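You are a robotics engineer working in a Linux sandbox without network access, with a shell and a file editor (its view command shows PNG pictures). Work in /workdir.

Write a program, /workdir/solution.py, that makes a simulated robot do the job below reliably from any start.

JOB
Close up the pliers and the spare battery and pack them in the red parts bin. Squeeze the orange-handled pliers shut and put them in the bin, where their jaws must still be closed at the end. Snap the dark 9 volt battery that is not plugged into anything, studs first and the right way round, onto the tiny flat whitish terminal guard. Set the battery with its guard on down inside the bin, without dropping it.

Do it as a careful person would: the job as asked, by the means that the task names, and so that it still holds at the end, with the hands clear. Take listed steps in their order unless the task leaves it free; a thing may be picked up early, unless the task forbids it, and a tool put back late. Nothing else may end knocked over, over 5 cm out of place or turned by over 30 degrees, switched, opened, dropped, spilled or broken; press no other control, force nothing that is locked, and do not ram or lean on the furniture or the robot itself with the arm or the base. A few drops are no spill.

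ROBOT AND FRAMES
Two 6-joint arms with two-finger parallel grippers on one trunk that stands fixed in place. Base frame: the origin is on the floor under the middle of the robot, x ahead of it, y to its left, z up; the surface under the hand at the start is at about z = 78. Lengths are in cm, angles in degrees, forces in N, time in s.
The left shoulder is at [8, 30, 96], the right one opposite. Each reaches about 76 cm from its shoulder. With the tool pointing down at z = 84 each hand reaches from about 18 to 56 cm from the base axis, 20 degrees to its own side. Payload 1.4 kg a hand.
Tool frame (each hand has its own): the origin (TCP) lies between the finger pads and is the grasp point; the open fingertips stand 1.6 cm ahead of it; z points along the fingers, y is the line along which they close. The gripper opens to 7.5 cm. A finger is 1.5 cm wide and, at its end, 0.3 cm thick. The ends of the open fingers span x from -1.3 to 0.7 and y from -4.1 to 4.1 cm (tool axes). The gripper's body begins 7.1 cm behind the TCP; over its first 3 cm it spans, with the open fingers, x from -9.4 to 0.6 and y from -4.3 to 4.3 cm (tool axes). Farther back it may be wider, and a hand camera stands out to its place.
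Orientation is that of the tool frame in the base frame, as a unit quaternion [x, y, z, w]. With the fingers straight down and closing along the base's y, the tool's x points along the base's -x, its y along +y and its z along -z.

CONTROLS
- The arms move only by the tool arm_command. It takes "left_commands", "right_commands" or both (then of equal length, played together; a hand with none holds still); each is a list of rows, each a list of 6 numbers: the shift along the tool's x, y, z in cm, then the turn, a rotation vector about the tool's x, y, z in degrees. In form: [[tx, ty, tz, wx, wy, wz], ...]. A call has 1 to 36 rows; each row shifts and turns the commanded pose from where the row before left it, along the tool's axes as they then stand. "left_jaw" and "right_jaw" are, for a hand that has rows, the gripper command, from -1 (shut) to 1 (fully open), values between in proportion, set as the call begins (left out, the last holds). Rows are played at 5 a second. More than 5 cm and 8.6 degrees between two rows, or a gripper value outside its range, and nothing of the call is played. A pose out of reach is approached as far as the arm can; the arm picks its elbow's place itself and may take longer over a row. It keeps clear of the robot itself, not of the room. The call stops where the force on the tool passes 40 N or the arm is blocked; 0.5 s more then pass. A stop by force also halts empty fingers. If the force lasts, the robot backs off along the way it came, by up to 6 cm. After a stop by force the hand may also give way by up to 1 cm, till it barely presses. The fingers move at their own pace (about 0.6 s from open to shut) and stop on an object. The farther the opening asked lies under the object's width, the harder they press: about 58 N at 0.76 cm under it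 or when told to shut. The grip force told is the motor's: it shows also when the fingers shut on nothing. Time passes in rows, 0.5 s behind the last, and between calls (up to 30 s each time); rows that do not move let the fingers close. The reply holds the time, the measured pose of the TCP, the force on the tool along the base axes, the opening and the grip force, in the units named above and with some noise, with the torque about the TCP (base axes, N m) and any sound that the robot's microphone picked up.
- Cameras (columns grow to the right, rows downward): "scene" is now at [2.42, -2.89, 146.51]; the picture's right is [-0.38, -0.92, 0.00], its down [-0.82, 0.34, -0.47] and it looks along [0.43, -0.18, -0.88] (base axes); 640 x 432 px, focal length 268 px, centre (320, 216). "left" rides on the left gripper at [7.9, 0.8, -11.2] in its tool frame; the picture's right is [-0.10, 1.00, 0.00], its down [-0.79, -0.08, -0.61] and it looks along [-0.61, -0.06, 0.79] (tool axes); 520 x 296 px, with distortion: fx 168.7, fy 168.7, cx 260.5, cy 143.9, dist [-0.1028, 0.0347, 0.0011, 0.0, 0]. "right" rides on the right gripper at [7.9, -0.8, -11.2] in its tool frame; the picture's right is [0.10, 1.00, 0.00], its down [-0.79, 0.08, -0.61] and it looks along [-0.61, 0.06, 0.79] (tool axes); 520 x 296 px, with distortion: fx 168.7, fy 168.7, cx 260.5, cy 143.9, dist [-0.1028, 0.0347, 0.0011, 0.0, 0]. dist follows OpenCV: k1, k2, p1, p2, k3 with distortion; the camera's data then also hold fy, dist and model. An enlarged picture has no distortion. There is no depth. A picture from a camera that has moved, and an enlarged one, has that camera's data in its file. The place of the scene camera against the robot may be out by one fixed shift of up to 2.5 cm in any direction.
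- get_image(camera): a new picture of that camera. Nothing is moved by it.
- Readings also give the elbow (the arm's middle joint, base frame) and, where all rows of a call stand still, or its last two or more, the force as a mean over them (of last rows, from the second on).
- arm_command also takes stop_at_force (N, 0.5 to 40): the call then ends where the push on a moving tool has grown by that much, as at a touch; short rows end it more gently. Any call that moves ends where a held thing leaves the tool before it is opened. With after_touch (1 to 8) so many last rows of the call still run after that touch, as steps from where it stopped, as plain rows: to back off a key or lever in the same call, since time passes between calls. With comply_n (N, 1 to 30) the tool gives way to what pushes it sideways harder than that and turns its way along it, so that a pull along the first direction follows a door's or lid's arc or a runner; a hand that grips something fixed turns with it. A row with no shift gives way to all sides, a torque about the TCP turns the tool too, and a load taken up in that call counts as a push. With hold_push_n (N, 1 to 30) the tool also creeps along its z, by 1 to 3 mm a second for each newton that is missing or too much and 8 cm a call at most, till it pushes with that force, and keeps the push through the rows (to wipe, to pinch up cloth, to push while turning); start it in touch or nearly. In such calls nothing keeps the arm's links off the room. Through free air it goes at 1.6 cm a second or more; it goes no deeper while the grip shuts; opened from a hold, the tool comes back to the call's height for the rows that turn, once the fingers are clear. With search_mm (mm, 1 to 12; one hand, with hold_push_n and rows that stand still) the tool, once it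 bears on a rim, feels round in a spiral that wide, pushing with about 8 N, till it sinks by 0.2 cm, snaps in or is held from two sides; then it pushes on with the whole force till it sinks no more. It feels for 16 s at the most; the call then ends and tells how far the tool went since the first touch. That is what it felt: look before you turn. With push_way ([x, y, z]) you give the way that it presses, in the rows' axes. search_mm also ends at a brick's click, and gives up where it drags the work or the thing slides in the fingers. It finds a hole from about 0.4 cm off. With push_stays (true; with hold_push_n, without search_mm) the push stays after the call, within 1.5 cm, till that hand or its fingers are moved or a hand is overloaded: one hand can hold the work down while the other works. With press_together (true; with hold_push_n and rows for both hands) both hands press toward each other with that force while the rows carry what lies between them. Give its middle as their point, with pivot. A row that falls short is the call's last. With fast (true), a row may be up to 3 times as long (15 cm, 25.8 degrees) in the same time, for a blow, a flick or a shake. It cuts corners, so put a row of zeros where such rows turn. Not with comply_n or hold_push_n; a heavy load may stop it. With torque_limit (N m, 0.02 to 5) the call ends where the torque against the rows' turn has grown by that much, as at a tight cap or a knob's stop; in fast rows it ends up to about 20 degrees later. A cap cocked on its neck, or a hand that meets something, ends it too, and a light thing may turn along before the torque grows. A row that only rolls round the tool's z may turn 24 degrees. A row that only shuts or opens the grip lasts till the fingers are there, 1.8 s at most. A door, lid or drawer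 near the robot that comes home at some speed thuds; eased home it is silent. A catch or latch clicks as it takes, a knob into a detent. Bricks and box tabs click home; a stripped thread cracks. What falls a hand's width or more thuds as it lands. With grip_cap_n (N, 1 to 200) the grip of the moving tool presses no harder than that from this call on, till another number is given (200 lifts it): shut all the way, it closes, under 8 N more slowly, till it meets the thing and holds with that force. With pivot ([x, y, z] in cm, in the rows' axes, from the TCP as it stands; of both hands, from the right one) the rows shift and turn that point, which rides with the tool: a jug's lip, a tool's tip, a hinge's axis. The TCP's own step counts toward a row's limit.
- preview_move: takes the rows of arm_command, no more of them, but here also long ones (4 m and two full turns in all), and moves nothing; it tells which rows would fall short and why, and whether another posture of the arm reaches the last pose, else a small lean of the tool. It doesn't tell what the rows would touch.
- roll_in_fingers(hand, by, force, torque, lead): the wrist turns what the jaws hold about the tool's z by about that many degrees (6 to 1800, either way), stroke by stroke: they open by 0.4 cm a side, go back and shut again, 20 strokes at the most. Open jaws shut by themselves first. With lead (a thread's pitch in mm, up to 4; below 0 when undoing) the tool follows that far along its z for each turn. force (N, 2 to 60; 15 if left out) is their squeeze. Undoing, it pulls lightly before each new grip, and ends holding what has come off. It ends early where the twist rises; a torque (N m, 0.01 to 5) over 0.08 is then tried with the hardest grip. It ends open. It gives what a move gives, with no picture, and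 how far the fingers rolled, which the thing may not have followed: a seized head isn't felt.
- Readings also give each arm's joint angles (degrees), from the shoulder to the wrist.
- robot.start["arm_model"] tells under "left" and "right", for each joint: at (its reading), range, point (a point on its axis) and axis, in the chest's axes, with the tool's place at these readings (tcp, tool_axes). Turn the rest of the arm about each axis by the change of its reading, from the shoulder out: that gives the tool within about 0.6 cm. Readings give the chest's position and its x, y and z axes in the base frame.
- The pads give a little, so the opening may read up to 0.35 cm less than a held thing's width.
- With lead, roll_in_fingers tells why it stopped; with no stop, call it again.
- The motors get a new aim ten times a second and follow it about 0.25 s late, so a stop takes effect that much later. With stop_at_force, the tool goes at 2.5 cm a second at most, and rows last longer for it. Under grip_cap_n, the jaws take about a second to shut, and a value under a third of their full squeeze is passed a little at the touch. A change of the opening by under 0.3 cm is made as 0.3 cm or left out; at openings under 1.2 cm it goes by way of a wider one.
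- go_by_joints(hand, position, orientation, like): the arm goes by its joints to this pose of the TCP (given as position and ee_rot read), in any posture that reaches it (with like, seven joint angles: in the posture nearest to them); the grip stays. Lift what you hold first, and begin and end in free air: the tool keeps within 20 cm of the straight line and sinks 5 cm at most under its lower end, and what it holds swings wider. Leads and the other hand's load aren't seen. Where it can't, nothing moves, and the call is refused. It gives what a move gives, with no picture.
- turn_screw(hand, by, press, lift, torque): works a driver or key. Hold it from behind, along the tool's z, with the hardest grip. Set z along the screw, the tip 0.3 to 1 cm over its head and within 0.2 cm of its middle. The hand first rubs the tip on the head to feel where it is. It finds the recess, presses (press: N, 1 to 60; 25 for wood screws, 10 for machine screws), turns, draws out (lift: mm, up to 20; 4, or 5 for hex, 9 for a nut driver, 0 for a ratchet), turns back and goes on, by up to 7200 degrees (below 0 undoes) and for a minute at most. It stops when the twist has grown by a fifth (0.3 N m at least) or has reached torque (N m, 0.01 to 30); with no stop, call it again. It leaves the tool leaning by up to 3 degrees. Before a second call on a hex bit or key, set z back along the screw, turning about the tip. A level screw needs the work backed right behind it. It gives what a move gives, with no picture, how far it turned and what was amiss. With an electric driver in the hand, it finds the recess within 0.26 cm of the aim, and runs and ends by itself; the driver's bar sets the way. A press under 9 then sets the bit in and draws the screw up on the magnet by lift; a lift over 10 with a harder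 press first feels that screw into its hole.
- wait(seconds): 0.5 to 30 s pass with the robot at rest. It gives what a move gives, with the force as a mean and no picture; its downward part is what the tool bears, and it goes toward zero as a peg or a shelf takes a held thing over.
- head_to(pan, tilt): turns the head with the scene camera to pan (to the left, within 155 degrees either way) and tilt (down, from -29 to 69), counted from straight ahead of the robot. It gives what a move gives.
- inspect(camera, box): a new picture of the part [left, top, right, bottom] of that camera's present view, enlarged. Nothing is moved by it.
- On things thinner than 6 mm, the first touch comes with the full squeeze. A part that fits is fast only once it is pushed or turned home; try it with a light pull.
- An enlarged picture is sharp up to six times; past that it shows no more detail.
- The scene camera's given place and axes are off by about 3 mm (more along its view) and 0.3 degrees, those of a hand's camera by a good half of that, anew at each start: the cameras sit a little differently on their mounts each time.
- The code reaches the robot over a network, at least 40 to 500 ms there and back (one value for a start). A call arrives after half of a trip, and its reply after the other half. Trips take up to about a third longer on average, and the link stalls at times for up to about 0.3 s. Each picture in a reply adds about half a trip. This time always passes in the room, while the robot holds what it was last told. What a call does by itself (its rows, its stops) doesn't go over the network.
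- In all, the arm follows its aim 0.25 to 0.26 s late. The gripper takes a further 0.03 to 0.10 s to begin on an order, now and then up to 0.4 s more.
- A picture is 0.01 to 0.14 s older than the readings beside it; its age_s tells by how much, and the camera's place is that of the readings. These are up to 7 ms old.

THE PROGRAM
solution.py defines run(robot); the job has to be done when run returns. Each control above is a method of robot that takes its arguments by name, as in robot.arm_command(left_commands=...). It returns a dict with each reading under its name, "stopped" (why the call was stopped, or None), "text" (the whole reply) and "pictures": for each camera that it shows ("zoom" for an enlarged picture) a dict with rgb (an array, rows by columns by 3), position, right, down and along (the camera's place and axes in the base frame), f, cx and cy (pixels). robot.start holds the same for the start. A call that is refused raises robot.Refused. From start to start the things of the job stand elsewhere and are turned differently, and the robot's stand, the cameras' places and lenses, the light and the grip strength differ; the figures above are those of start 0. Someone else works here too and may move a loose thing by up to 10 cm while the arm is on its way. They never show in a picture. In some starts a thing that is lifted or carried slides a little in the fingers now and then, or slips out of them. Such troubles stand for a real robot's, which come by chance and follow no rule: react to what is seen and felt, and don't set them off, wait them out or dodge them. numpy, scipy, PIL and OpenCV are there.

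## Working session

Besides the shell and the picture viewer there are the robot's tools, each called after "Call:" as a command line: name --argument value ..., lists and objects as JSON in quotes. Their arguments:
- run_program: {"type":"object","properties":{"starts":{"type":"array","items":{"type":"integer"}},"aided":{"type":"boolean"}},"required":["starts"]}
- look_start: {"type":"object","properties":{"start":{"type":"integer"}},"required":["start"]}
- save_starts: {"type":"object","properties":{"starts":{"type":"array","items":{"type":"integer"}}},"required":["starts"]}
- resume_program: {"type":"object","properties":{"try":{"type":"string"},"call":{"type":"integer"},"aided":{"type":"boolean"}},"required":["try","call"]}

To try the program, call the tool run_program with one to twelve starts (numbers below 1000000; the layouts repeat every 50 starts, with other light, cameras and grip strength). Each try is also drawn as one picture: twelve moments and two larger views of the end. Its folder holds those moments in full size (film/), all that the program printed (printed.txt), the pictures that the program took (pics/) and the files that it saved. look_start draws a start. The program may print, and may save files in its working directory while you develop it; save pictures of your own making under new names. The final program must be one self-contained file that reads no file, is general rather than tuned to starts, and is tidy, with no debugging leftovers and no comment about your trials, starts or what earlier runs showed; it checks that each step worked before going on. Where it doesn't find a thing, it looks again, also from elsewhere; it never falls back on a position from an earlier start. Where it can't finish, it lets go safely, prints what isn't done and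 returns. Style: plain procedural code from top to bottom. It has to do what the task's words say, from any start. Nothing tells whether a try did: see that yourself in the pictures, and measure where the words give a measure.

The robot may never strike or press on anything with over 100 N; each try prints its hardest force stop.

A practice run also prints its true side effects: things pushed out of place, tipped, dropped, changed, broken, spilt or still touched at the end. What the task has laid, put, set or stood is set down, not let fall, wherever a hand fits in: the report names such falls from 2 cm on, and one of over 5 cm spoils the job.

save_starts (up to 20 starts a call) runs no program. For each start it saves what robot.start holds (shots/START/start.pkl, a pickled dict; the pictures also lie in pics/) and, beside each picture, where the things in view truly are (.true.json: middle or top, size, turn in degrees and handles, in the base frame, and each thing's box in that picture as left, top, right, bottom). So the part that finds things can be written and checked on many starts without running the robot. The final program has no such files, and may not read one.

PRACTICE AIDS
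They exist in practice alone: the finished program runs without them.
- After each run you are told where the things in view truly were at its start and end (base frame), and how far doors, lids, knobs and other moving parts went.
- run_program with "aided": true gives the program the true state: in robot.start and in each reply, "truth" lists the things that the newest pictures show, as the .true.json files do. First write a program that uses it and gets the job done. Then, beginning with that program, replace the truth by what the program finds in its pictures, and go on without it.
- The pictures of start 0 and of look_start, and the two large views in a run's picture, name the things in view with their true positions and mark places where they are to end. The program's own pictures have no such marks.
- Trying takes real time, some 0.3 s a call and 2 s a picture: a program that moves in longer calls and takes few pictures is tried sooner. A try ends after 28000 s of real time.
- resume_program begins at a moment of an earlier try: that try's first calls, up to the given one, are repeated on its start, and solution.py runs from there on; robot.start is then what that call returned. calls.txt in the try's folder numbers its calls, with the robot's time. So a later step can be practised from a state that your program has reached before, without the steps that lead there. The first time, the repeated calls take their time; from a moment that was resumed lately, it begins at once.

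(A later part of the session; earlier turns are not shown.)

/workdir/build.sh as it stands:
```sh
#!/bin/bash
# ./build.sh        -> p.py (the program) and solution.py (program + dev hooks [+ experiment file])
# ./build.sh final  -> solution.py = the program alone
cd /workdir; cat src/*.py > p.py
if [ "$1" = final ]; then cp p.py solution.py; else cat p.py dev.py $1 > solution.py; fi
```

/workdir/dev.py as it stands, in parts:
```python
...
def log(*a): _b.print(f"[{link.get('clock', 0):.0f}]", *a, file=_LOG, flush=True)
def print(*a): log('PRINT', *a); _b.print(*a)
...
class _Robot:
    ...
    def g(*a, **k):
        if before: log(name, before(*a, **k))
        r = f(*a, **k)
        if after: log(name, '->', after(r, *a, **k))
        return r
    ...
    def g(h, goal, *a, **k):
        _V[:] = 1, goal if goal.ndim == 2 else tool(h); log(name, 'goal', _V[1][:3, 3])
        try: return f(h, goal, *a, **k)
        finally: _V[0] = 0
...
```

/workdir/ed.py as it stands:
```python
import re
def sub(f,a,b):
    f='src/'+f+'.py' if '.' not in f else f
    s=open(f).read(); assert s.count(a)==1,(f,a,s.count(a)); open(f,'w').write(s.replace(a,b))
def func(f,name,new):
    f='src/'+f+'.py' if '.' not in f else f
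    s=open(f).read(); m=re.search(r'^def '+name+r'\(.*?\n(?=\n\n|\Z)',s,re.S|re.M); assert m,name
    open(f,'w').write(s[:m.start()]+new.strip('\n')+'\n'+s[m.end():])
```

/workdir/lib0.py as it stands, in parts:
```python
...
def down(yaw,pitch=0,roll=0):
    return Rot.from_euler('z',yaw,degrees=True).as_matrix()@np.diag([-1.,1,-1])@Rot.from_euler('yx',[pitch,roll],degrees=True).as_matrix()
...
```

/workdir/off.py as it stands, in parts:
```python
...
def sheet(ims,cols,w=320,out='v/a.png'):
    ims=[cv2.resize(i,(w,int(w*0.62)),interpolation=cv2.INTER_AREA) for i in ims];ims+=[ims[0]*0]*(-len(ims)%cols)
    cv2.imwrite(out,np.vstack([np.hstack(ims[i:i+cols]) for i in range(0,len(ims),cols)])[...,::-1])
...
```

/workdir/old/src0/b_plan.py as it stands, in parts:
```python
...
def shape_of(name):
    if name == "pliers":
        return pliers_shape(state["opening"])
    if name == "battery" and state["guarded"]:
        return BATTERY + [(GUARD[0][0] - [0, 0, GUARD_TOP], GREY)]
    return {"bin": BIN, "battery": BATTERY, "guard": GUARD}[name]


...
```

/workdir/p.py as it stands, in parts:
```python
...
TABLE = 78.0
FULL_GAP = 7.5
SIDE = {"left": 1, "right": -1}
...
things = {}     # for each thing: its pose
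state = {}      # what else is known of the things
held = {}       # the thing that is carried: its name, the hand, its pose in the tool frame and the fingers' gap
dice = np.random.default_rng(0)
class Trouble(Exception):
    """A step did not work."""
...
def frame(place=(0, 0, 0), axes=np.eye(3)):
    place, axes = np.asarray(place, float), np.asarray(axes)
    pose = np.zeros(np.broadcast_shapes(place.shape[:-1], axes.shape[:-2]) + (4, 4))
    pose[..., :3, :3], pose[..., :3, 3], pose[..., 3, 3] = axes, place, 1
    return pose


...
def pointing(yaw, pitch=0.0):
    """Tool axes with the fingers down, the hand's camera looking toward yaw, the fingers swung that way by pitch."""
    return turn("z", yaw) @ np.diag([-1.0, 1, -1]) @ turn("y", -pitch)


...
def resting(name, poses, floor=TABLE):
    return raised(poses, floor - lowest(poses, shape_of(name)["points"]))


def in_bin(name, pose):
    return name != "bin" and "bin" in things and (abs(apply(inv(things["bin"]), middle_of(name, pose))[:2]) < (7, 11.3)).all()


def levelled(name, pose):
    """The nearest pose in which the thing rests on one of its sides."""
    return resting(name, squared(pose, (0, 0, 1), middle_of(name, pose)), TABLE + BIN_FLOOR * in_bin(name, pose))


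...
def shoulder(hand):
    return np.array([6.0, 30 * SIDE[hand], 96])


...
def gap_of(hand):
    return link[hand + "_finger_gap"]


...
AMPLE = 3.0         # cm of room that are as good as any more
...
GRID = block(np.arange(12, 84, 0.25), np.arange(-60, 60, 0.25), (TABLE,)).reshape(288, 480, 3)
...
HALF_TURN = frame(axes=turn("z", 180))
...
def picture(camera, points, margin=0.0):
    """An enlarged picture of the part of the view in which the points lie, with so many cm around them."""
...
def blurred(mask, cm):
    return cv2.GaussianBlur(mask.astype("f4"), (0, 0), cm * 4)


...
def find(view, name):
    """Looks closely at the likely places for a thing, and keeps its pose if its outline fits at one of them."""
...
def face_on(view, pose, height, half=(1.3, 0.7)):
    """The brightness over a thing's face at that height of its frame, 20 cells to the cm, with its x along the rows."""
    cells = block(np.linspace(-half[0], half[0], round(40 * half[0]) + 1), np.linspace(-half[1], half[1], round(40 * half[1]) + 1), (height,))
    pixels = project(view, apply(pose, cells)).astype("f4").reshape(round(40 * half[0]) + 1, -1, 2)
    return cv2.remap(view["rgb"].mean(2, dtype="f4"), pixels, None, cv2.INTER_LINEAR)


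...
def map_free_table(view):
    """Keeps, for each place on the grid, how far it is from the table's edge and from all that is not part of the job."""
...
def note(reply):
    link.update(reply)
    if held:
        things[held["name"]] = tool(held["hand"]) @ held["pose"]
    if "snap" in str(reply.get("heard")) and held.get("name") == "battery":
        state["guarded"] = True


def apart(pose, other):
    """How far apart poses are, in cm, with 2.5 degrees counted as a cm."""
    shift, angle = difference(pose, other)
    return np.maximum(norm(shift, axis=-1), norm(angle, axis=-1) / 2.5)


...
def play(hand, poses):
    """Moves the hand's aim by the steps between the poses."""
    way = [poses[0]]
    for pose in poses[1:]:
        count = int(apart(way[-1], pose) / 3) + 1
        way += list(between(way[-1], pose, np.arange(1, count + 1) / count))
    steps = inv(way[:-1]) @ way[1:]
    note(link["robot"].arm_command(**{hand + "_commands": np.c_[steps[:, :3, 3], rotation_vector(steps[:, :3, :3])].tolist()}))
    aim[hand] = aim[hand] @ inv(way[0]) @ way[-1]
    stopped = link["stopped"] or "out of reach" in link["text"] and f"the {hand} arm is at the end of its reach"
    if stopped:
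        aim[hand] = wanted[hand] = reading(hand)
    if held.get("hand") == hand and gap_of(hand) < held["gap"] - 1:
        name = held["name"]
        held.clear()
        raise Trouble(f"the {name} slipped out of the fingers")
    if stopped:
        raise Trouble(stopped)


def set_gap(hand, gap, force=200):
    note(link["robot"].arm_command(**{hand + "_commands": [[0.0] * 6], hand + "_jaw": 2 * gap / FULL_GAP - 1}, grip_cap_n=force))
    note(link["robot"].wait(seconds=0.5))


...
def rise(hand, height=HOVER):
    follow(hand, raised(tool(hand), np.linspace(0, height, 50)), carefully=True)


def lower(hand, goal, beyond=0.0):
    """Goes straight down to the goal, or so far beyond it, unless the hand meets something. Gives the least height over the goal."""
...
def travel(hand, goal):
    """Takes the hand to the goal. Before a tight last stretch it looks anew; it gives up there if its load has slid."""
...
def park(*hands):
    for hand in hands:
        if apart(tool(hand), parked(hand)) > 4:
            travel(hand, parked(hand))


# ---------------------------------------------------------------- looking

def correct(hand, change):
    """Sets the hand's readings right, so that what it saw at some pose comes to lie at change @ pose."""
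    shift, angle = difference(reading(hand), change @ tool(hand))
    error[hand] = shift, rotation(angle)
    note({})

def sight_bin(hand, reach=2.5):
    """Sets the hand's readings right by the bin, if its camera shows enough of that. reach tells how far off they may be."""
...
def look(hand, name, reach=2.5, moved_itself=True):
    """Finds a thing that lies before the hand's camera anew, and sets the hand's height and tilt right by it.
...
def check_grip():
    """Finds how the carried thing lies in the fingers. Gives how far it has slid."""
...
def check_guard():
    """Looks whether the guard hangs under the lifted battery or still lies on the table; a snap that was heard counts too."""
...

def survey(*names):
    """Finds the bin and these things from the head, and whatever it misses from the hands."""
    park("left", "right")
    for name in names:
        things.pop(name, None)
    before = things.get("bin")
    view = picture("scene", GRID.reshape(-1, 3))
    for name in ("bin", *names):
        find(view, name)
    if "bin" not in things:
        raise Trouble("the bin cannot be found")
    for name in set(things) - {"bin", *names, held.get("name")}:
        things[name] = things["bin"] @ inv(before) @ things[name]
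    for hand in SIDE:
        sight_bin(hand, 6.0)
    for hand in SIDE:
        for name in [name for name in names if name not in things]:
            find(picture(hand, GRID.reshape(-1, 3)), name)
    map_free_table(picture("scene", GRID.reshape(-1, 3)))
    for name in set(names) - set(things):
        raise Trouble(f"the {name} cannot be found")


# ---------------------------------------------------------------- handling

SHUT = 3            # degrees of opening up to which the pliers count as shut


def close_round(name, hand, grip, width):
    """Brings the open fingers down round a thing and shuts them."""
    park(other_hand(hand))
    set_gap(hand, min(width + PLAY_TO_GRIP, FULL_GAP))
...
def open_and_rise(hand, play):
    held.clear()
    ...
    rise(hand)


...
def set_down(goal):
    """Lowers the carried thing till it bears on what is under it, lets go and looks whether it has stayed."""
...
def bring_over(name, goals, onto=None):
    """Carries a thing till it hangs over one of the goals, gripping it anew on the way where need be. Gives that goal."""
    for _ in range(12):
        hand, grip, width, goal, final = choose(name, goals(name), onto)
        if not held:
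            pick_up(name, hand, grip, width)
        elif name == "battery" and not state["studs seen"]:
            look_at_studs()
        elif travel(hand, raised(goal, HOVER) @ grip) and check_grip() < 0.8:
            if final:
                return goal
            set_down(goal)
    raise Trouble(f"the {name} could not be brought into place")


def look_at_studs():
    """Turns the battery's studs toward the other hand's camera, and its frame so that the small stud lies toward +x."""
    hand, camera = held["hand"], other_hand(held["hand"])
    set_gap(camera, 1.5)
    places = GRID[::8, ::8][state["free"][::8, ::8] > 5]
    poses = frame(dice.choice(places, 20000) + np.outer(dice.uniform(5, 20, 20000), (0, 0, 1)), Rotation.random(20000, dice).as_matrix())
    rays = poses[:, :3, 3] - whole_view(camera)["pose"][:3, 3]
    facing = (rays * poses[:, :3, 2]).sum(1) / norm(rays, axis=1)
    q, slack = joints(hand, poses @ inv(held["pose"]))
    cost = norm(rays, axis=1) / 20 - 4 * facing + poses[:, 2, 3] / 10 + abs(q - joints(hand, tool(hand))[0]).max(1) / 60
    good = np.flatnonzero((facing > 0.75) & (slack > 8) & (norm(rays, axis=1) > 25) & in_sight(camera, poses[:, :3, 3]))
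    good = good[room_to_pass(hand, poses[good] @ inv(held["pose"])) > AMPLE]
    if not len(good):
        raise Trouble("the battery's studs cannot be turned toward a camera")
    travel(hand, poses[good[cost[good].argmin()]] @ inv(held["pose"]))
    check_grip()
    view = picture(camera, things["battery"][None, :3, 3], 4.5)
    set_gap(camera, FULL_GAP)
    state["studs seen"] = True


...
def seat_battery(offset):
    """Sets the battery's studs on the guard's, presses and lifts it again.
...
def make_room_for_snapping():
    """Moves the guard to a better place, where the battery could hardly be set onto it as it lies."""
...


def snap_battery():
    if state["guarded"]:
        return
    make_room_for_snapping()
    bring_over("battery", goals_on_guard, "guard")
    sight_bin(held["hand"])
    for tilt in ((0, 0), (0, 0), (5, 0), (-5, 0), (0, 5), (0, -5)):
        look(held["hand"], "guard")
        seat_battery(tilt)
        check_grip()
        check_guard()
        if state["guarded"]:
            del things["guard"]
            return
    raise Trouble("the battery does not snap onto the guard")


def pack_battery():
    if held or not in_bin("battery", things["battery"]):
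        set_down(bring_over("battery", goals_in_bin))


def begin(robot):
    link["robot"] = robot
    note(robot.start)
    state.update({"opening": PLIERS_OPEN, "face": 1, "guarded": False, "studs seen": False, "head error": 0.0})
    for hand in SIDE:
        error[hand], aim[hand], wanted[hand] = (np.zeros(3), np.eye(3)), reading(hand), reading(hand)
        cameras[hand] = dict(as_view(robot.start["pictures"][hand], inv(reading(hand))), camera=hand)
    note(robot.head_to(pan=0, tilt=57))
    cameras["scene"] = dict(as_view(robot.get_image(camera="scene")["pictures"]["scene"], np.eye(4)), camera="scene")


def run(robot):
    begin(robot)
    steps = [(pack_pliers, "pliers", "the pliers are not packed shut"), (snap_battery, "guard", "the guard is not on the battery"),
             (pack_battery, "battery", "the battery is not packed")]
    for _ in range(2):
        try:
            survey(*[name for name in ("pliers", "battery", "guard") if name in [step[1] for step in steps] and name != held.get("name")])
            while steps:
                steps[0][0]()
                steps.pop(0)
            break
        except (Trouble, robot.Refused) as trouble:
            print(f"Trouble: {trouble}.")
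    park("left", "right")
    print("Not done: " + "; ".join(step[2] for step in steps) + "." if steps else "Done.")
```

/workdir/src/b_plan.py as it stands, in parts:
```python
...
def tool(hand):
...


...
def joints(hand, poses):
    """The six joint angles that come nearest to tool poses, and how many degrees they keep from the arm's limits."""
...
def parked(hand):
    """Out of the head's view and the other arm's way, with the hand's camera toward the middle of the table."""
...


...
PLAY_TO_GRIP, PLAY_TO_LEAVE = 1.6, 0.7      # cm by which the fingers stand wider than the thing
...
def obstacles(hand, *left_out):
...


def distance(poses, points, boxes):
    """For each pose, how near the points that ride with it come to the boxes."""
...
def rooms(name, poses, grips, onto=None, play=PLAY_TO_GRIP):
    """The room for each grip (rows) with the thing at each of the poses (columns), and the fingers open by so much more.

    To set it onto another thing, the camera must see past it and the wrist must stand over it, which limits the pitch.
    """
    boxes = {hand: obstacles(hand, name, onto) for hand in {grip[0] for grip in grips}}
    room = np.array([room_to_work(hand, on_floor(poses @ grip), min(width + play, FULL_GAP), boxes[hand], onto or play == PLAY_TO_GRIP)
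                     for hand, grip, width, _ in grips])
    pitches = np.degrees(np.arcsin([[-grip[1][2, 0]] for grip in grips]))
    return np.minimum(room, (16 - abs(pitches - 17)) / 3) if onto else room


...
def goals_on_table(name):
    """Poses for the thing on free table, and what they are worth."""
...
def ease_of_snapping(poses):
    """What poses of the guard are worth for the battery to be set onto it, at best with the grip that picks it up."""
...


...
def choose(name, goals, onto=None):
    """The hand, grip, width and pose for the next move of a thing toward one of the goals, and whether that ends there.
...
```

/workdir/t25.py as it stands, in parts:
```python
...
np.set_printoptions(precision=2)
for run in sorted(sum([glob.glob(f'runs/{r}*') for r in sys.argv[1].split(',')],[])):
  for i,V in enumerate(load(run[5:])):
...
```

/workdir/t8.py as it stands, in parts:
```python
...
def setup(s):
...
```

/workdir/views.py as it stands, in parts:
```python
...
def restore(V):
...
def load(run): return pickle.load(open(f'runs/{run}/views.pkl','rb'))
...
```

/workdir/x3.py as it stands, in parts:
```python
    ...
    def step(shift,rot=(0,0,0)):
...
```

```bash
cd /workdir; cat > t27.py <<'EOF'
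from views import *
import glob
S=[]
for run in sorted(sum([glob.glob(f'runs/{r}*') for r in sys.argv[1].split(',')],[])):
  for i,V in enumerate(load(run[5:])):
    if V['held'].get('name')=='battery' and V['tag'] not in ('scene',V['held']['hand']) and V['link'][V['tag']+'_finger_gap']<2:
        S.append((run[5:],i,V))
pickle.dump(S,open('studs.pkl','wb'))
ims=[]
for run,i,V in S:
    v=restore(V);f=face_on(v,things['battery'],0.05,(4.5,4.5))
    im=cv2.resize(np.clip(np.sqrt(f)*16,0,255).astype('u1'),None,fx=2,fy=2,interpolation=cv2.INTER_CUBIC)
    im=cv2.cvtColor(im,cv2.COLOR_GRAY2RGB);cv2.putText(im,f"{run}",(4,16),0,0.5,(0,255,255),1);ims.append(im)
sheet(ims,6,300)
EOF
python t27.py 02
```

```text
(no output)
```

View /workdir/v/a.png

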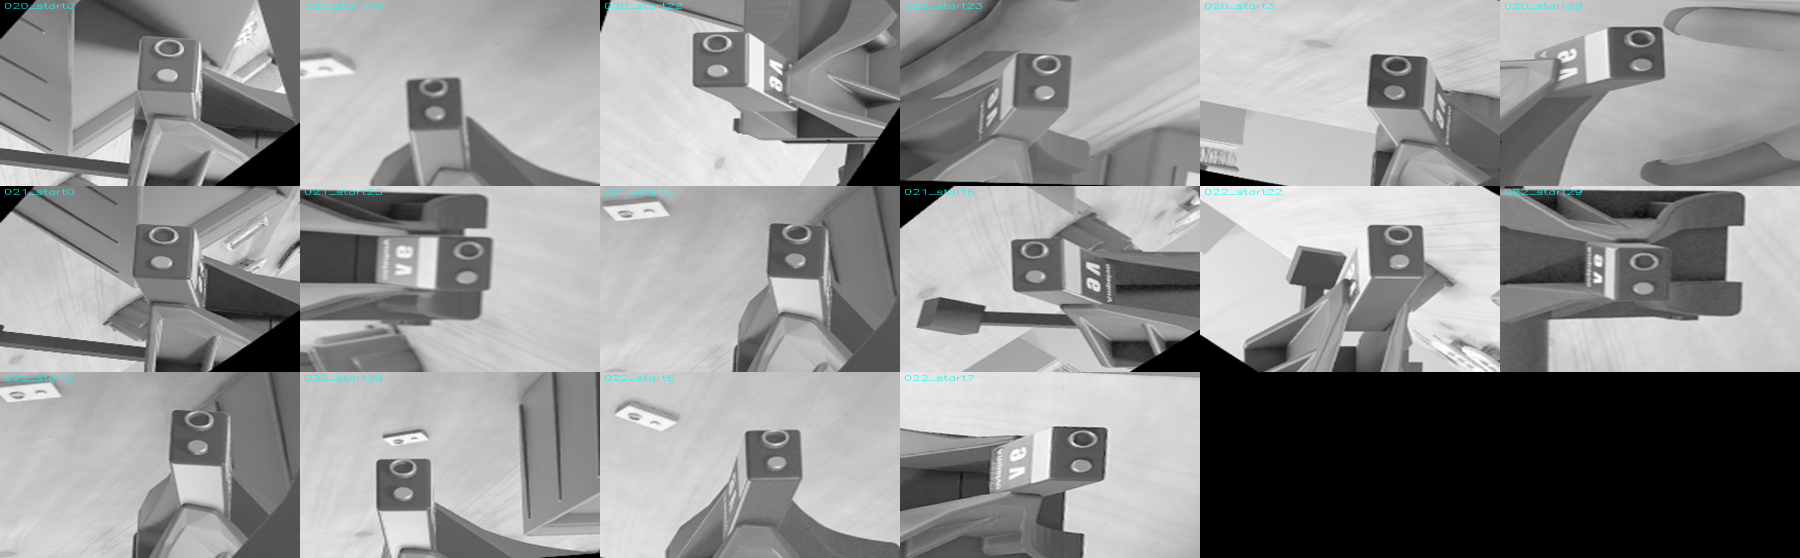

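```bash
cd /workdir; cat > t28.py <<'EOF'
from views import *
np.set_printoptions(precision=2,suppress=True,linewidth=200)
def read_studs(view):
    face = np.sqrt(face_on(view, things["battery"], 0.05, (4.5, 4.5)))
    best = 0, 0
    for scale, way in itertools.product((18, 20, 22), (1, -1)):
        x, y = np.mgrid[-24:25, -14:15] / scale
        ring, stud = np.hypot(x + 0.635 * way, y), np.hypot(x - 0.635 * way, y)
        pattern = cv2.GaussianBlur(((abs(ring - 0.36) < 0.06) | (stud < 0.28)).astype("f4"), (0, 0), 1)
        _, score, _, (column, row) = cv2.minMaxLoc(cv2.matchTemplate(face, pattern, cv2.TM_CCOEFF_NORMED))
        patch = face[row:row + 49, column:column + 29]
        best = max(best, (score, way * np.log(patch[stud < 0.18].mean() / patch[ring < 0.18].mean()), way, scale))
        R.append(score)
    return best
for run,i,V in pickle.load(open('studs.pkl','rb')):
    R=[];v=restore(V);print(run,np.array(read_studs(v)),np.array(R))
EOF
python t28.py
```

```text
020_start0 [ 0.77  0.64  1.   22.  ] [0.56 0.66 0.77 0.7  0.77 0.69]
020_start14 [ 0.62  0.73  1.   22.  ] [0.51 0.42 0.62 0.45 0.62 0.45]
020_start22 [ 0.79  0.64  1.   22.  ] [0.57 0.4  0.78 0.39 0.79 0.39]
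020_start23 [ 0.77  0.66  1.   22.  ] [0.5  0.39 0.69 0.46 0.77 0.5 ]
020_start3 [ 0.74  0.82  1.   22.  ] [0.51 0.37 0.66 0.44 0.74 0.5 ]
020_start39 [ 0.8   0.75  1.   20.  ] [0.61 0.42 0.8  0.41 0.72 0.39]
021_start0 [ 0.73  0.65  1.   22.  ] [0.51 0.62 0.72 0.66 0.73 0.64]
021_start23 [ 0.8   0.66  1.   20.  ] [0.64 0.39 0.8  0.37 0.78 0.37]
021_start3 [ 0.76  0.73  1.   22.  ] [0.55 0.41 0.7  0.39 0.76 0.41]
021_start6 [ 0.73  0.69  1.   20.  ] [0.62 0.39 0.73 0.38 0.65 0.42]
022_start22 [ 0.68  0.74  1.   22.  ] [0.5  0.58 0.63 0.54 0.68 0.55]
022_start29 [ 0.88  0.7   1.   20.  ] [0.68 0.41 0.88 0.44 0.79 0.41]
022_start3 [ 0.79  0.75  1.   22.  ] [0.55 0.4  0.75 0.36 0.79 0.4 ]
022_start39 [ 0.59  0.7   1.   20.  ] [0.48 0.36 0.59 0.36 0.57 0.36]
022_start6 [ 0.55  0.66  1.   20.  ] [0.45 0.5  0.55 0.47 0.53 0.45]
022_start7 [ 0.76  0.68  1.   20.  ] [0.56 0.32 0.76 0.36 0.71 0.38]
```

```bash
cd /workdir; python - <<'EOF'
from ed import *
func('c_sight','read_studs','''
def read_studs(view):
    """How much the carried battery's end looks as believed, with its small stud toward +x, and how much the other way round."""
    face = np.sqrt(face_on(view, things["battery"], 0.05, (4.5, 4.5)))
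    scores = {1: 0, -1: 0}
    for scale, way in itertools.product((19, 21, 23), scores):
        x, y = np.mgrid[-24:25, -14:15] / scale
        ring, stud = np.hypot(x + 0.635 * way, y), np.hypot(x - 0.635 * way, y)
        likeness = cv2.matchTemplate(face, blurred((abs(ring - 0.36) < 0.06) | (stud < 0.28), 0.25), cv2.TM_CCOEFF_NORMED)
        hole, top = (cv2.matchTemplate(face, (radii < 0.18).astype("f4"), cv2.TM_CCORR) for radii in (ring, stud))
        scores[way] = max(scores[way], (likeness * (top > 1.5 * hole)).max())
    return scores.values()
''')
EOF
./build.sh; cat > t28.py <<'EOF'
from views import *
np.set_printoptions(precision=2,suppress=True,linewidth=200)
for run,i,V in pickle.load(open('studs.pkl','rb')):
    v=restore(V);print(run,np.array(list(read_studs(v))))
EOF
python t28.py
```

```text
020_start0 [0.8  0.29]
020_start14 [0.64 0.23]
020_start22 [0.82 0.31]
020_start23 [0.77 0.29]
020_start3 [0.72 0.25]
020_start39 [0.78 0.4 ]
021_start0 [0.77 0.23]
021_start23 [0.83 0.4 ]
021_start3 [0.76 0.29]
021_start6 [0.71 0.28]
022_start22 [0.68 0.32]
022_start29 [0.86 0.41]
022_start3 [0.79 0.33]
022_start39 [0.6  0.23]
022_start6 [0.56 0.24]
022_start7 [0.77 0.29]
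```

```bash
cd /workdir; cat off.py t8.py | cut -c1-220; ls -t t*.py | head -12; cat t24.py t23.py | cut -c1-220
```

```text
"""offline helpers"""
import json,time,pickle,sys
import p
from p import *
np.set_printoptions(precision=1,suppress=True,linewidth=190)
NAMES={'bin':'red parts bin','battery':'spare 9 volt battery','guard':'battery terminal guard'}
def truth_of(T):
    fl=lambda c,y:frame([c[0],c[1],78],turn('z',y))
    W={n:fl(T[k]['centre'],T[k]['yaw']) for n,k in NAMES.items() if k in T}
    if 'pliers handle' in T:W['pliers']=fl(T['pliers handle']['pivot'],T['orange combination pliers']['yaw']+15)
    return W
def truth(s):
    T={}
    for c in ('scene','left','right'):
        for t in json.load(open(f'shots/{s}/pics/000_{c}.true.json'))['things']: T[t['name']]=t
    return truth_of(T)
def reset():
    things.clear();held.clear();state.update({'opening':30,'face':1,'guarded':False,'head error':0.})
    for h in SIDE: error[h]=(np.zeros(3),np.eye(3))
def yaw(X): return np.degrees(np.arctan2(X[1,0],X[0,0]))
def draw(view,name,pose,im=None,col=(0,255,0)):
    im=view['rgb'].copy() if im is None else im
    for u in project(view,outline(view,name,pose)[0]): cv2.circle(im,(int(round(u[0])),int(round(u[1]))),1,col,-1)
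    return im
def sheet(ims,cols,w=320,out='v/a.png'):
    ims=[cv2.resize(i,(w,int(w*0.62)),interpolation=cv2.INTER_AREA) for i in ims];ims+=[ims[0]*0]*(-len(ims)%cols)
    cv2.imwrite(out,np.vstack([np.hstack(ims[i:i+cols]) for i in range(0,len(ims),cols)])[...,::-1])
class Crop:
    def __init__(s,pics):s.pics=pics
    def inspect(s,camera,box):
        c=s.pics[camera];H,W=c['rgb'].shape[:2];k=min(W/(box[2]-box[0]),2.5)
        M=np.array([[k,0,-k*box[0]],[0,k,-k*box[1]]],float)
        return {'pictures':{'zoom':dict(c,rgb=cv2.warpAffine(c['rgb'],M,(int(k*(box[2]-box[0])),int(k*(box[3]-box[1]))),flags=cv2.INTER_CUBIC),f=c['f']*k,cx=k*(c['cx']-box[0]),cy=k*(c['cy']-box[1]))}}
from off import *
def setup(s):
    reset();things.update(truth(s));bx=round((things['battery'][0,3]+2))
    m=(GRID[...,0]>bx-27)&(GRID[...,0]<bx+8)
    state['free']=cv2.distanceTransform(m.astype('u1'),cv2.DIST_L2,5)/4
def desc(X):
    L=inv(things['bin'])@X
    return f"{L[:2,3]} y{yaw(L):.0f} t{np.degrees(np.arccos(min(L[2,2],1))):.0f}"
def bring(name,goals,left_out=()):
    out=''
    for k in range(3):
        t=time.time()
        try:h,g,w,goal,final=choose(name,goals(),left_out)
        except Trouble as e: return out+' FAIL '+str(e)
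        G=[(h,g,w,0)]
        here=rooms(name,things[name][None],G)[0,0];there=rooms(name,goal[None],G,left_out,0.7)[0,0]
        own=distance(goal,shape_of(name)['points'],obstacles('left',name,*left_out))[0]
        out+=f" | {h[0]} w{w} p{np.degrees(np.arccos(-g[2,2])):.0f} {here:.1f}/{there:.1f}/{own:.1f} {desc(goal)} {time.time()-t:.0f}s"
        things[name]=goal
        if final:return out
    return out+' LOOP'
if __name__=='__main__':
  for s in range(int(sys.argv[1]),int(sys.argv[2])):
    setup(s)
    G=grips_of('jaws');r=rooms('pliers',things['pliers'][None],G)[:,0]
    line=f"{s} jaws {r.max():.1f}"
    state['opening']=0
    line+=' P'+bring('pliers',lambda:goals_in_bin('pliers'))
    things['pliers']=levelled('pliers',things['pliers'])
    line+='\n     G %.1f snap %.1f'%(rooms('guard',things['guard'][None],grips_of('guard')).max(),rooms('battery',raised(things['guard'],0.6)[None],grips_of('battery'),('guard',),0).max())
    line+=' S'+bring('battery',lambda:(raised(things['guard'],0.6)[None],np.array([3.]),np.zeros(1)),('guard',))
    things.pop('guard');state['guarded']=True
    line+='\n     B'+bring('battery',lambda:goals_in_bin('battery'))
    print(line,flush=True)
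t28.py
t27.py
t25.py
t26.py
t15.py
t24.py
t23.py
t22.py
t21.py
t20.py
t19.py
t18.py
from t8 import *
for s in (3,4,10,11,14,23,28,29,34,37,39,1):
    setup(s);things.pop('pliers');t=time.time()
    now,best=ease_of_snapping(things["guard"][None])[0],ease_of_snapping(goals_on_table("guard")[0]).max()
    h,g,w,goal,final=choose('guard',goals_for_guard('guard'))
    print(s,f"now {now:.2f} best {best:.2f}",h,w,g[:3,2],things['guard'][:2,3],yaw(things['guard']).round(),'->',goal[:2,3],yaw(goal).round(),final,f"{ease_of_snapping(goal[None])[0]:.2f} {time.time()-t:.0f}s")
from views import *
import glob
ims=[]
for run in sorted(glob.glob('runs/020_*')):
  run=run[5:];n=0
  for i,V in enumerate(load(run)):
    g=[f for f in V.get('fits',[]) if f[0]=='guard']
    if g and n<3:
        v=restore(V);X=max(g,key=lambda f:f[1])[2];n+=1
        u=project(v,X[:3,3]);r=int(3.2*pixels_per_cm(v,'guard',X))
        im=cv2.resize(cv2.getRectSubPix(v['rgb'],(2*r,int(1.24*r)),tuple(u)),(260,161))
        cv2.putText(im,f"{run[-2:]} #{i} {V['tag']}",(4,16),0,0.5,(0,255,255),1);ims.append(im)
sheet(ims,6,260)
```

```bash
cd /workdir; python - <<'EOF'
from ed import *
sub('f_job','''    view = picture(camera, things["battery"][None, :3, 3], 4.5)
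    set_gap(camera, FULL_GAP)
    state["studs seen"] = True
''','''    believed, other_way = read_studs(picture(camera, things["battery"][None, :3, 3], 4.5))
    set_gap(camera, FULL_GAP)
    state["studs seen"] = abs(believed - other_way) > 0.15
    if state["studs seen"] and other_way > believed:
        held["pose"] = held["pose"] @ HALF_TURN
        note({})
''')
sub('f_job','''        elif name == "battery" and not state["studs seen"]:
''','''        elif onto and not state["studs seen"]:
''')
func('f_job','snap_battery','''
def snap_battery():
    if state["guarded"]:
        return
    make_room_for_snapping()
    bring_over("battery", goals_on_guard, "guard")
    sight_bin(held["hand"])
    for attempt in range(4):
        look(held["hand"], "guard")
        seat_battery(dice.normal(size=3) * 0.03 * attempt)
        check_grip()
        check_guard()
        if state["guarded"]:
            return
    set_down(bring_over("battery", goals_on_table))
    raise Trouble("the battery does not snap onto the guard")
''')
func('f_job','pack_battery','''
def pack_battery():
    things.pop("guard", None)
    if held or not in_bin("battery", things["battery"]):
        set_down(bring_over("battery", goals_in_bin))
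    if not in_bin("battery", things["battery"]):
        raise Trouble("the battery does not stand in the bin")


def let_go():
    """Puts down what is still carried: on free table, or failing that on what lies under it."""
    try:
        set_down(bring_over(held["name"], goals_on_table))
    except Trouble:
        if held:
            lower(held["hand"], resting(held["name"], things[held["name"]]) @ inv(held["pose"]), beyond=1.2)
            open_and_rise(held["hand"], PLAY_TO_GRIP)
''')
func('f_job','run','''
def run(robot):
    begin(robot)
    steps = [(pack_pliers, "pliers", "the pliers are not packed shut"), (snap_battery, "guard", "the guard is not on the battery"),
             (pack_battery, "battery", "the battery is not packed")]
    for _ in range(TRIES):
        try:
            survey(*sorted({step[1] for step in steps} - {held.get("name"), state["guarded"] and "guard"}, key=THINGS.index))
            while steps:
                steps[0][0]()
                steps.pop(0)
            break
        except (Trouble, robot.Refused) as trouble:
            print(f"Trouble: {trouble}.")
    try:
        if held:
            let_go()
        withdraw()
    except (Trouble, robot.Refused) as trouble:
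        print(f"Trouble: {trouble}.")
    print("Not done: " + "; ".join(step[2] for step in steps) + "." if steps else "Done.")
''')
sub('f_job','SHUT = 3 ','THINGS = ("pliers", "battery", "guard")\nTRIES = 10\nSHUT = 3 ')
sub('d_motion','''            travel(hand, parked(hand))
''','''            travel(hand, parked(hand))


def withdraw():
    """Takes both hands up from whatever they are near, and parks them."""
    for hand in sorted(SIDE, key=lambda hand: -apart(tool(hand), parked(hand))):
        if tool(hand)[2, 3] < TABLE + 7:
            rise(hand)
        park(hand)
''')
sub('d_motion','''        name = held["name"]
        held.clear()
''','''        name = held["name"]
        held.clear()
        del things[name]
''')
func('e_look','survey','''
def survey(*names):
    """Finds the bin and these things from the head, and whatever it misses from the hands, in one place after another."""
    withdraw()
    for name in {*names, state["guarded"] and "guard"}:
        things.pop(name, None)
    before = things.get("bin")
    view = picture("scene", GRID.reshape(-1, 3))
    for name in ("bin", *names):
        find(view, name)
    if "bin" not in things:
        raise Trouble("the bin cannot be found")
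    for name in set(things) - {"bin", *names, held.get("name")}:
        things[name] = things["bin"] @ inv(before) @ things[name]
    for hand in SIDE:
        sight_bin(hand, 6.0)
    for place, hand in itertools.product(LOOKOUTS, SIDE):
        if missing := [name for name in names if name not in things]:
            if place:
                travel(hand, lookout(hand, *place))
                sight_bin(hand)
            view = picture(hand, GRID.reshape(-1, 3))
            for name in missing:
                find(view, name)
            park(hand)
    map_free_table(picture("scene", GRID.reshape(-1, 3)))
    for name in set(names) - set(things):
        raise Trouble(f"the {name} cannot be found")
    if "battery" in names:
        state["studs seen"] = False
''')
sub('e_look','''def survey(''','''LOOKOUTS = (None, (0, 24, -60), (-8, 3, 0), (-22, 14, 0))


def lookout(hand, ahead, aside, yaw):
    """A pose so far ahead of the bin and toward the hand's side, from which its camera looks down."""
    place = np.minimum(things["bin"][:3, 3] + (ahead, aside * SIDE[hand], 22), (52, 40, 100))
    return frame(place, pointing(yaw * SIDE[hand], 35))


def survey(''')
sub('b_plan','''    return np.minimum(room, (16 - abs(pitches - 17)) / 3) if onto else room
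''','''    narrow = np.array([[grip[2] < 2] for grip in grips])
    return np.minimum(room, np.where(narrow, 0.3, (16 - abs(pitches - 17)) / 3)) if onto else room
''')
sub('b_plan','''    To set it onto another thing, the camera must see past it and the wrist must stand over it, which limits the pitch.
''','''    To set it onto another thing, the camera must see past it and the wrist must stand over it, which limits the pitch.
    A narrow grip is a last resort for that, since the camera cannot tell how the row of studs tilts in it.
''')
EOF
sed -i 's/return np.minimum(room, np.where(narrow, 0.3, (16 - abs(pitches - 17)) \/ 3)) if onto else room/return np.minimum(room, (16 - abs(pitches - 17)) \/ 3 - 3.5 * narrow) if onto else room/' src/b_plan.py
sed -i 's/(16 - abs(pitches - 17)) \/ 3 - 3.5 \* narrow/(16 - abs(pitches - 17)) \/ (3 + 40 * narrow)/' src/b_plan.py; grep -n narrow src/b_plan.py
./build.sh; cat > t29.py <<'EOF'
from t8 import *
def br(name,goals,onto=None):
    out=''
    for k in range(3):
        t=time.time()
        try:h,g,w,goal,final=choose(name,goals(name),onto)
        except Trouble as e: return out+' FAIL '+str(e)
        G=[(h,g,w,0)]
        here=rooms(name,things[name][None],G)[0,0];there=rooms(name,goal[None],G,onto,0.7)[0,0]
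        own=distance(goal,shape_of(name)['points'],obstacles('left',name,onto))[0]
        out+=f" {'>' if k else ''}{h[0]} w{w:.1f} p{np.degrees(np.arccos(-g[2,2])):.0f} {here:.1f}/{there:.1f}/{own:.1f}"+(f" t{np.degrees(np.arccos(min(goal[2,2],1))):.0f}" if goals==goals_in_bin and final else '')
        things[name]=goal
        if final:return out
    return out+' LOOP'
for s in range(int(sys.argv[1]),int(sys.argv[2])):
    setup(s);state['opening']=0;t=time.time()
    line=f"{s} P"+br('pliers',goals_in_bin)
    things['pliers']=levelled('pliers',things['pliers'])
    if ease_of_snapping(things["guard"][None])[0] < ease_of_snapping(goals_on_table("guard")[0]).max() - 0.15:
        line+=' |G'+br('guard',goals_for_guard)
    line+=' |S'+br('battery',goals_on_guard,'guard')
    things.pop('guard');state['guarded']=True;things['battery']=levelled('battery',things['battery'])
    line+=' |B'+br('battery',goals_in_bin)
    sl=min(joints(h,lookout(h,*pl))[1][0] for h in SIDE for pl in LOOKOUTS[1:])
    print(line,f"lk {sl:.0f} {time.time()-t:.0f}s",flush=True)
EOF
(OMP_NUM_THREADS=1 timeout 560 python t29.py 0 20 > o1.txt & OMP_NUM_THREADS=1 timeout 560 python t29.py 20 40 > o2.txt; wait); cat o1.txt o2.txt
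```

```text
214:    A narrow grip is a last resort for that, since the camera cannot tell how the row of studs tilts in it.
220:    narrow = np.array([[grip[2] < 2] for grip in grips])
221:    return np.minimum(room, (16 - abs(pitches - 17)) / (3 + 40 * narrow)) if onto else room
0 P r w6.5 p10 3.0/0.9/0.3 t2 |S l w2.6 p10 3.0/3.0/6.0 |B l w1.7 p40 3.0/1.1/1.0 t8 lk 12 11s
1 P l w6.5 p20 3.0/0.9/0.4 t14 |G l w3.0 p10 3.0/3.0/6.0 |S l w2.6 p10 3.0/3.0/6.0 |B l w2.6 p10 3.0/1.2/1.0 t9 lk 17 15s
2 P r w6.5 p0 2.8/0.7/0.3 t7 |S l w2.6 p10 3.0/3.0/6.0 |B l w1.7 p10 3.0/3.0/6.0 >r w1.7 p10 3.0/1.1/1.4 t2 lk 19 17s
3 P r w6.5 p0 3.0/0.8/0.3 t17 |G l w2.0 p50 1.4/1.4/6.0 |S l w2.6 p20 3.0/3.0/6.0 |B r w2.6 p20 3.0/1.2/1.1 t2 lk -11 21s
4 P r w6.5 p10 3.0/0.9/0.3 t16 |G l w2.0 p40 2.4/3.0/6.0 |S l w2.6 p20 3.0/3.0/6.0 |B r w1.7 p20 3.0/1.4/1.9 t7 lk -39 16s
5 P r w6.5 p30 3.0/0.8/0.2 t15 |G l w2.0 p20 2.5/3.0/6.0 |S l w2.6 p20 3.0/3.0/6.0 |B r w1.7 p30 3.0/0.8/0.6 t10 lk -5 15s
6 P r w6.5 p10 3.0/0.9/0.4 t8 |S l w2.6 p10 3.0/3.0/6.0 |B r w2.6 p0 3.0/1.4/0.7 t4 lk 9 11s
7 P r w6.5 p20 3.0/0.8/0.3 t3 |S l w2.6 p10 3.0/2.7/5.7 |B l w2.6 p10 2.6/3.0/6.0 >r w2.6 p10 3.0/1.3/1.3 t6 lk 3 17s
8 P r w6.5 p0 3.0/0.5/0.4 t11 |S l w2.6 p20 3.0/3.0/6.0 |B r w1.7 p10 2.4/1.5/1.8 t3 lk 18 9s
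9 P r w6.5 p10 3.0/0.9/0.3 t10 |G l w3.0 p10 3.0/3.0/6.0 |S l w2.6 p10 3.0/3.0/6.0 |B r w2.6 p20 3.0/1.3/1.8 t10 lk 3 17s
10 P r w6.5 p40 3.0/0.9/0.3 t7 |G l w2.0 p10 3.0/3.0/6.0 |S l w2.6 p20 3.0/3.0/6.0 |B r w1.7 p40 3.0/0.9/0.8 t9 lk -15 16s
11 P r w6.5 p50 1.4/0.2/0.3 t11 |G l w2.0 p40 2.8/3.0/6.0 |S l w2.6 p30 3.0/1.0/6.0 |B r w1.7 p50 1.7/0.5/0.9 t3 lk -15 16s
12 P r w6.5 p30 3.0/0.8/0.7 t17 |S l w2.6 p20 3.0/3.0/6.0 |B r w2.6 p0 3.0/1.5/1.9 t3 lk -8 8s
13 P r w6.5 p10 3.0/0.8/0.3 t5 |G l w2.0 p10 3.0/3.0/6.0 |S l w2.6 p20 3.0/3.0/6.0 |B l w1.7 p20 3.0/3.0/6.0 >r w1.7 p10 1.9/1.6/1.2 t5 lk -17 23s
14 P r w6.5 p40 3.0/0.9/0.3 t9 |G l w2.0 p10 3.0/3.0/6.0 |S l w2.6 p20 3.0/3.0/6.0 |B r w2.6 p30 3.0/0.8/0.9 t11 lk -15 15s
15 P r w6.5 p10 2.9/0.9/0.3 t6 |G l w2.0 p20 2.7/3.0/4.9 |S l w2.6 p10 3.0/3.0/6.0 |B l w1.7 p50 3.0/1.8/0.7 t8 lk 12 15s
16 P r w6.5 p10 2.6/0.9/0.2 t11 |G l w3.0 p10 3.0/3.0/6.0 |S l w2.6 p10 3.0/3.0/6.0 |B r w2.6 p10 3.0/1.4/1.4 t6 lk 12 17s
17 P r w6.5 p20 3.0/0.9/0.3 t2 |G l w2.0 p20 2.8/3.0/6.0 |S l w2.6 p10 3.0/3.0/6.0 |B r w2.6 p10 3.0/1.5/1.3 t5 lk 3 17s
18 P r w6.5 p20 3.0/0.9/0.3 t5 |S l w2.6 p20 3.0/2.9/6.0 |B r w1.7 p40 3.0/1.4/0.9 t11 lk 18 11s
19 P r w6.5 p10 2.8/0.9/0.3 t14 |S l w2.6 p10 3.0/3.0/6.0 |B r w2.6 p20 3.0/1.4/1.2 t7 lk 5 11s
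20 P r w6.5 p20 3.0/0.8/0.5 t17 |S l w2.6 p10 3.0/3.0/6.0 |B r w1.7 p10 2.6/1.5/1.5 t4 lk -18 9s
21 P r w6.5 p20 3.0/0.9/0.3 t3 |G l w2.0 p20 2.9/3.0/6.0 |S l w2.6 p20 3.0/3.0/6.0 |B l w2.6 p50 3.0/1.3/0.9 t10 lk 3 17s
22 P r w6.5 p30 3.0/1.0/0.4 t4 |G l w2.0 p20 2.2/2.8/6.0 |S l w2.6 p20 3.0/3.0/6.0 |B r w1.7 p20 3.0/1.3/1.0 t13 lk 3 17s
23 P r w6.5 p10 3.0/3.0/6.0 >r w6.5 p40 3.0/0.8/0.3 t9 |G l w2.0 p20 0.7/2.8/6.0 |S l w2.6 p20 3.0/3.0/6.0 |B l w2.6 p20 3.0/3.0/6.0 >l w2.6 p10 3.0/3.0/6.0 >r w1.7 p50 3.0/0.9/0.7 t9 lk 2 34s
24 P r w6.5 p20 3.0/0.9/0.3 t14 |G l w2.0 p40 2.3/3.0/2.1 |S l w2.6 p20 3.0/3.0/6.0 |B l w2.6 p20 3.0/3.0/6.0 >l w2.6 p10 3.0/3.0/6.0 >r w2.6 p20 3.0/1.2/1.3 t5 lk -34 27s
25 P l w6.5 p30 3.0/0.6/0.9 t17 |G l w2.0 p10 3.0/3.0/6.0 |S l w2.6 p20 3.0/3.0/6.0 |B l w1.7 p50 2.5/0.7/1.2 t4 lk 15 15s
26 P r w6.5 p0 3.0/0.6/0.0 t22 |G l w2.0 p10 3.0/3.0/6.0 |S l w2.6 p20 3.0/3.0/6.0 |B l w1.7 p10 3.0/3.0/6.0 >r w2.6 p30 3.0/0.7/1.7 t7 lk 2 21s
27 P r w6.5 p10 3.0/0.9/0.3 t15 |G l w3.0 p20 3.0/3.0/5.9 |S l w2.6 p10 3.0/3.0/6.0 |B r w2.6 p30 3.0/1.4/1.3 t13 lk 19 16s
28 P l w6.5 p40 3.0/0.6/0.7 t19 |G l w2.0 p30 2.5/3.0/6.0 |S l w2.6 p20 3.0/3.0/6.0 |B l w2.6 p10 3.0/3.0/6.0 >l w2.6 p10 3.0/3.0/6.0 >r w2.6 p30 3.0/0.4/1.3 t8 lk 4 28s
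29 P r w6.5 p20 3.0/0.7/0.2 t18 |G l w2.0 p50 1.4/1.4/5.6 |S l w2.6 p20 3.0/3.0/6.0 |B l w2.6 p20 3.0/3.0/6.0 >r w2.6 p20 3.0/0.6/0.9 t2 lk -2 26s
30 P r w6.5 p0 3.0/0.8/0.2 t16 |G l w2.0 p10 3.0/3.0/6.0 |S l w2.6 p20 3.0/3.0/6.0 |B r w1.7 p20 3.0/1.1/1.4 t5 lk -34 15s
31 P l w6.5 p10 3.0/0.9/0.3 t5 |G l w2.0 p40 3.0/3.0/6.0 |S l w1.7 p50 1.9/-0.4/6.0 >l w2.6 p10 3.0/3.0/6.0 |B l w2.6 p0 3.0/1.1/0.6 t3 lk -9 18s
32 P r w6.5 p10 2.7/1.0/0.3 t3 |G l w2.0 p40 2.4/3.0/6.0 |S l w2.6 p10 3.0/3.0/6.0 |B l w1.7 p50 3.0/1.4/1.2 t7 lk 2 18s
33 P r w6.5 p20 3.0/0.9/0.3 t13 |S l w2.6 p20 3.0/3.0/6.0 |B l w2.6 p20 3.0/3.0/6.0 >r w1.7 p20 3.0/1.0/1.1 t5 lk -17 16s
34 P r w6.5 p10 3.0/0.8/0.4 t9 |G l w3.0 p40 3.0/3.0/6.0 |S l w2.6 p10 3.0/3.0/6.0 |B r w2.6 p10 3.0/1.6/1.3 t9 lk -14 16s
35 P r w6.5 p20 3.0/0.9/0.3 t12 |G l w3.0 p40 2.1/3.0/5.9 |S l w2.6 p10 3.0/3.0/6.0 |B l w2.6 p20 3.0/0.5/1.7 t6 lk 19 16s
36 P r w6.5 p0 2.4/0.6/0.3 t10 |G l w2.0 p20 2.5/2.8/6.0 |S l w2.6 p10 3.0/3.0/6.0 |B r w2.6 p10 3.0/1.4/1.3 t1 lk 19 16s
37 P r w6.5 p10 3.0/0.5/0.3 t29 |G l w2.0 p20 2.3/3.0/6.0 |S l w2.6 p30 3.0/1.0/6.0 |B l w1.7 p20 3.0/3.0/6.0 >r w2.6 p40 3.0/0.6/0.6 t9 lk -18 20s
38 P r w6.5 p10 3.0/0.9/0.3 t14 |G r w3.0 p40 2.2/3.0/6.0 |S l w2.6 p10 3.0/3.0/6.0 |B r w1.7 p0 3.0/1.5/1.6 t6 lk 3 15s
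39 P r w6.5 p20 3.0/0.9/0.3 t8 |G l w3.0 p10 1.4/3.0/5.9 |S l w2.6 p10 3.0/3.0/6.0 |B l w2.6 p20 3.0/3.0/6.0 >r w2.6 p10 3.0/1.1/1.6 t3 lk 19 27s
```

```bash
cd /workdir; python - <<'EOF'
from ed import *
sub('b_plan','''    narrow = np.array([[grip[2] < 2] for grip in grips])
    return np.minimum(room, (16 - abs(pitches - 17)) / (3 + 40 * narrow)) if onto else room
''','''    most = np.minimum((16 - abs(pitches - 17)) / 3, [[AMPLE if grip[2] > 2 else 0.3] for grip in grips])
    return np.minimum(room, most) if onto else room
''')
sub('e_look','LOOKOUTS = (None, (0, 24, -60), (-8, 3, 0), (-22, 14, 0))','LOOKOUTS = (None, (-2, 24, 50), (-10, 3, 20), (-24, 16, 10))')
func('e_look','lookout','''
def lookout(hand, ahead, aside, inward):
    """A pose so far ahead of the bin and toward the hand's side, or as near there as the arm reaches, looking so far inward."""
    way = (things["bin"][:3, 3] + (ahead, aside * SIDE[hand], 0) - shoulder(hand))[:2]
    place = shoulder(hand) + (*way * np.clip(norm(way), 30, 50) / norm(way), 2)
    return frame(place, pointing(-inward * SIDE[hand], 25))
''')
EOF
./build.sh; cat > t30.py <<'EOF'
from t8 import *
R=[]
for s in range(40):
    setup(s)
    R.append([joints(h,lookout(h,*pl))[1][0] for h in SIDE for pl in LOOKOUTS[1:]])
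print(np.min(R,0))
EOF
python t30.py
```

```text
[ 6.  10.   9.2 -1.9 12.3 32.6]
```

```bash
cd /workdir; sed -i 's/(-2, 24, 50)/(-2, 24, 40)/' src/e_look.py; ./build.sh; python t30.py; cat > sm.sh <<'EOF'
#!/bin/bash
# sm.sh run : one summary per start
for d in runs/$1_start*; do echo "== ${d#runs/}: $(grep -c . $d/log.txt) lines, $(grep 'END calls' $d/log.txt | cut -c1-40)"; grep "PRINT\|Traceback\|Error\|!!\|MISS\|choose" $d/log.txt | sed 's/  */ /g; s/choose -> //; s/grip z.*goal/goal/' | cut -c1-${W:-110}; done
EOF
chmod +x sm.sh
```

```text
[ 9.9 10.   9.2  3.2 12.3 32.6]
```

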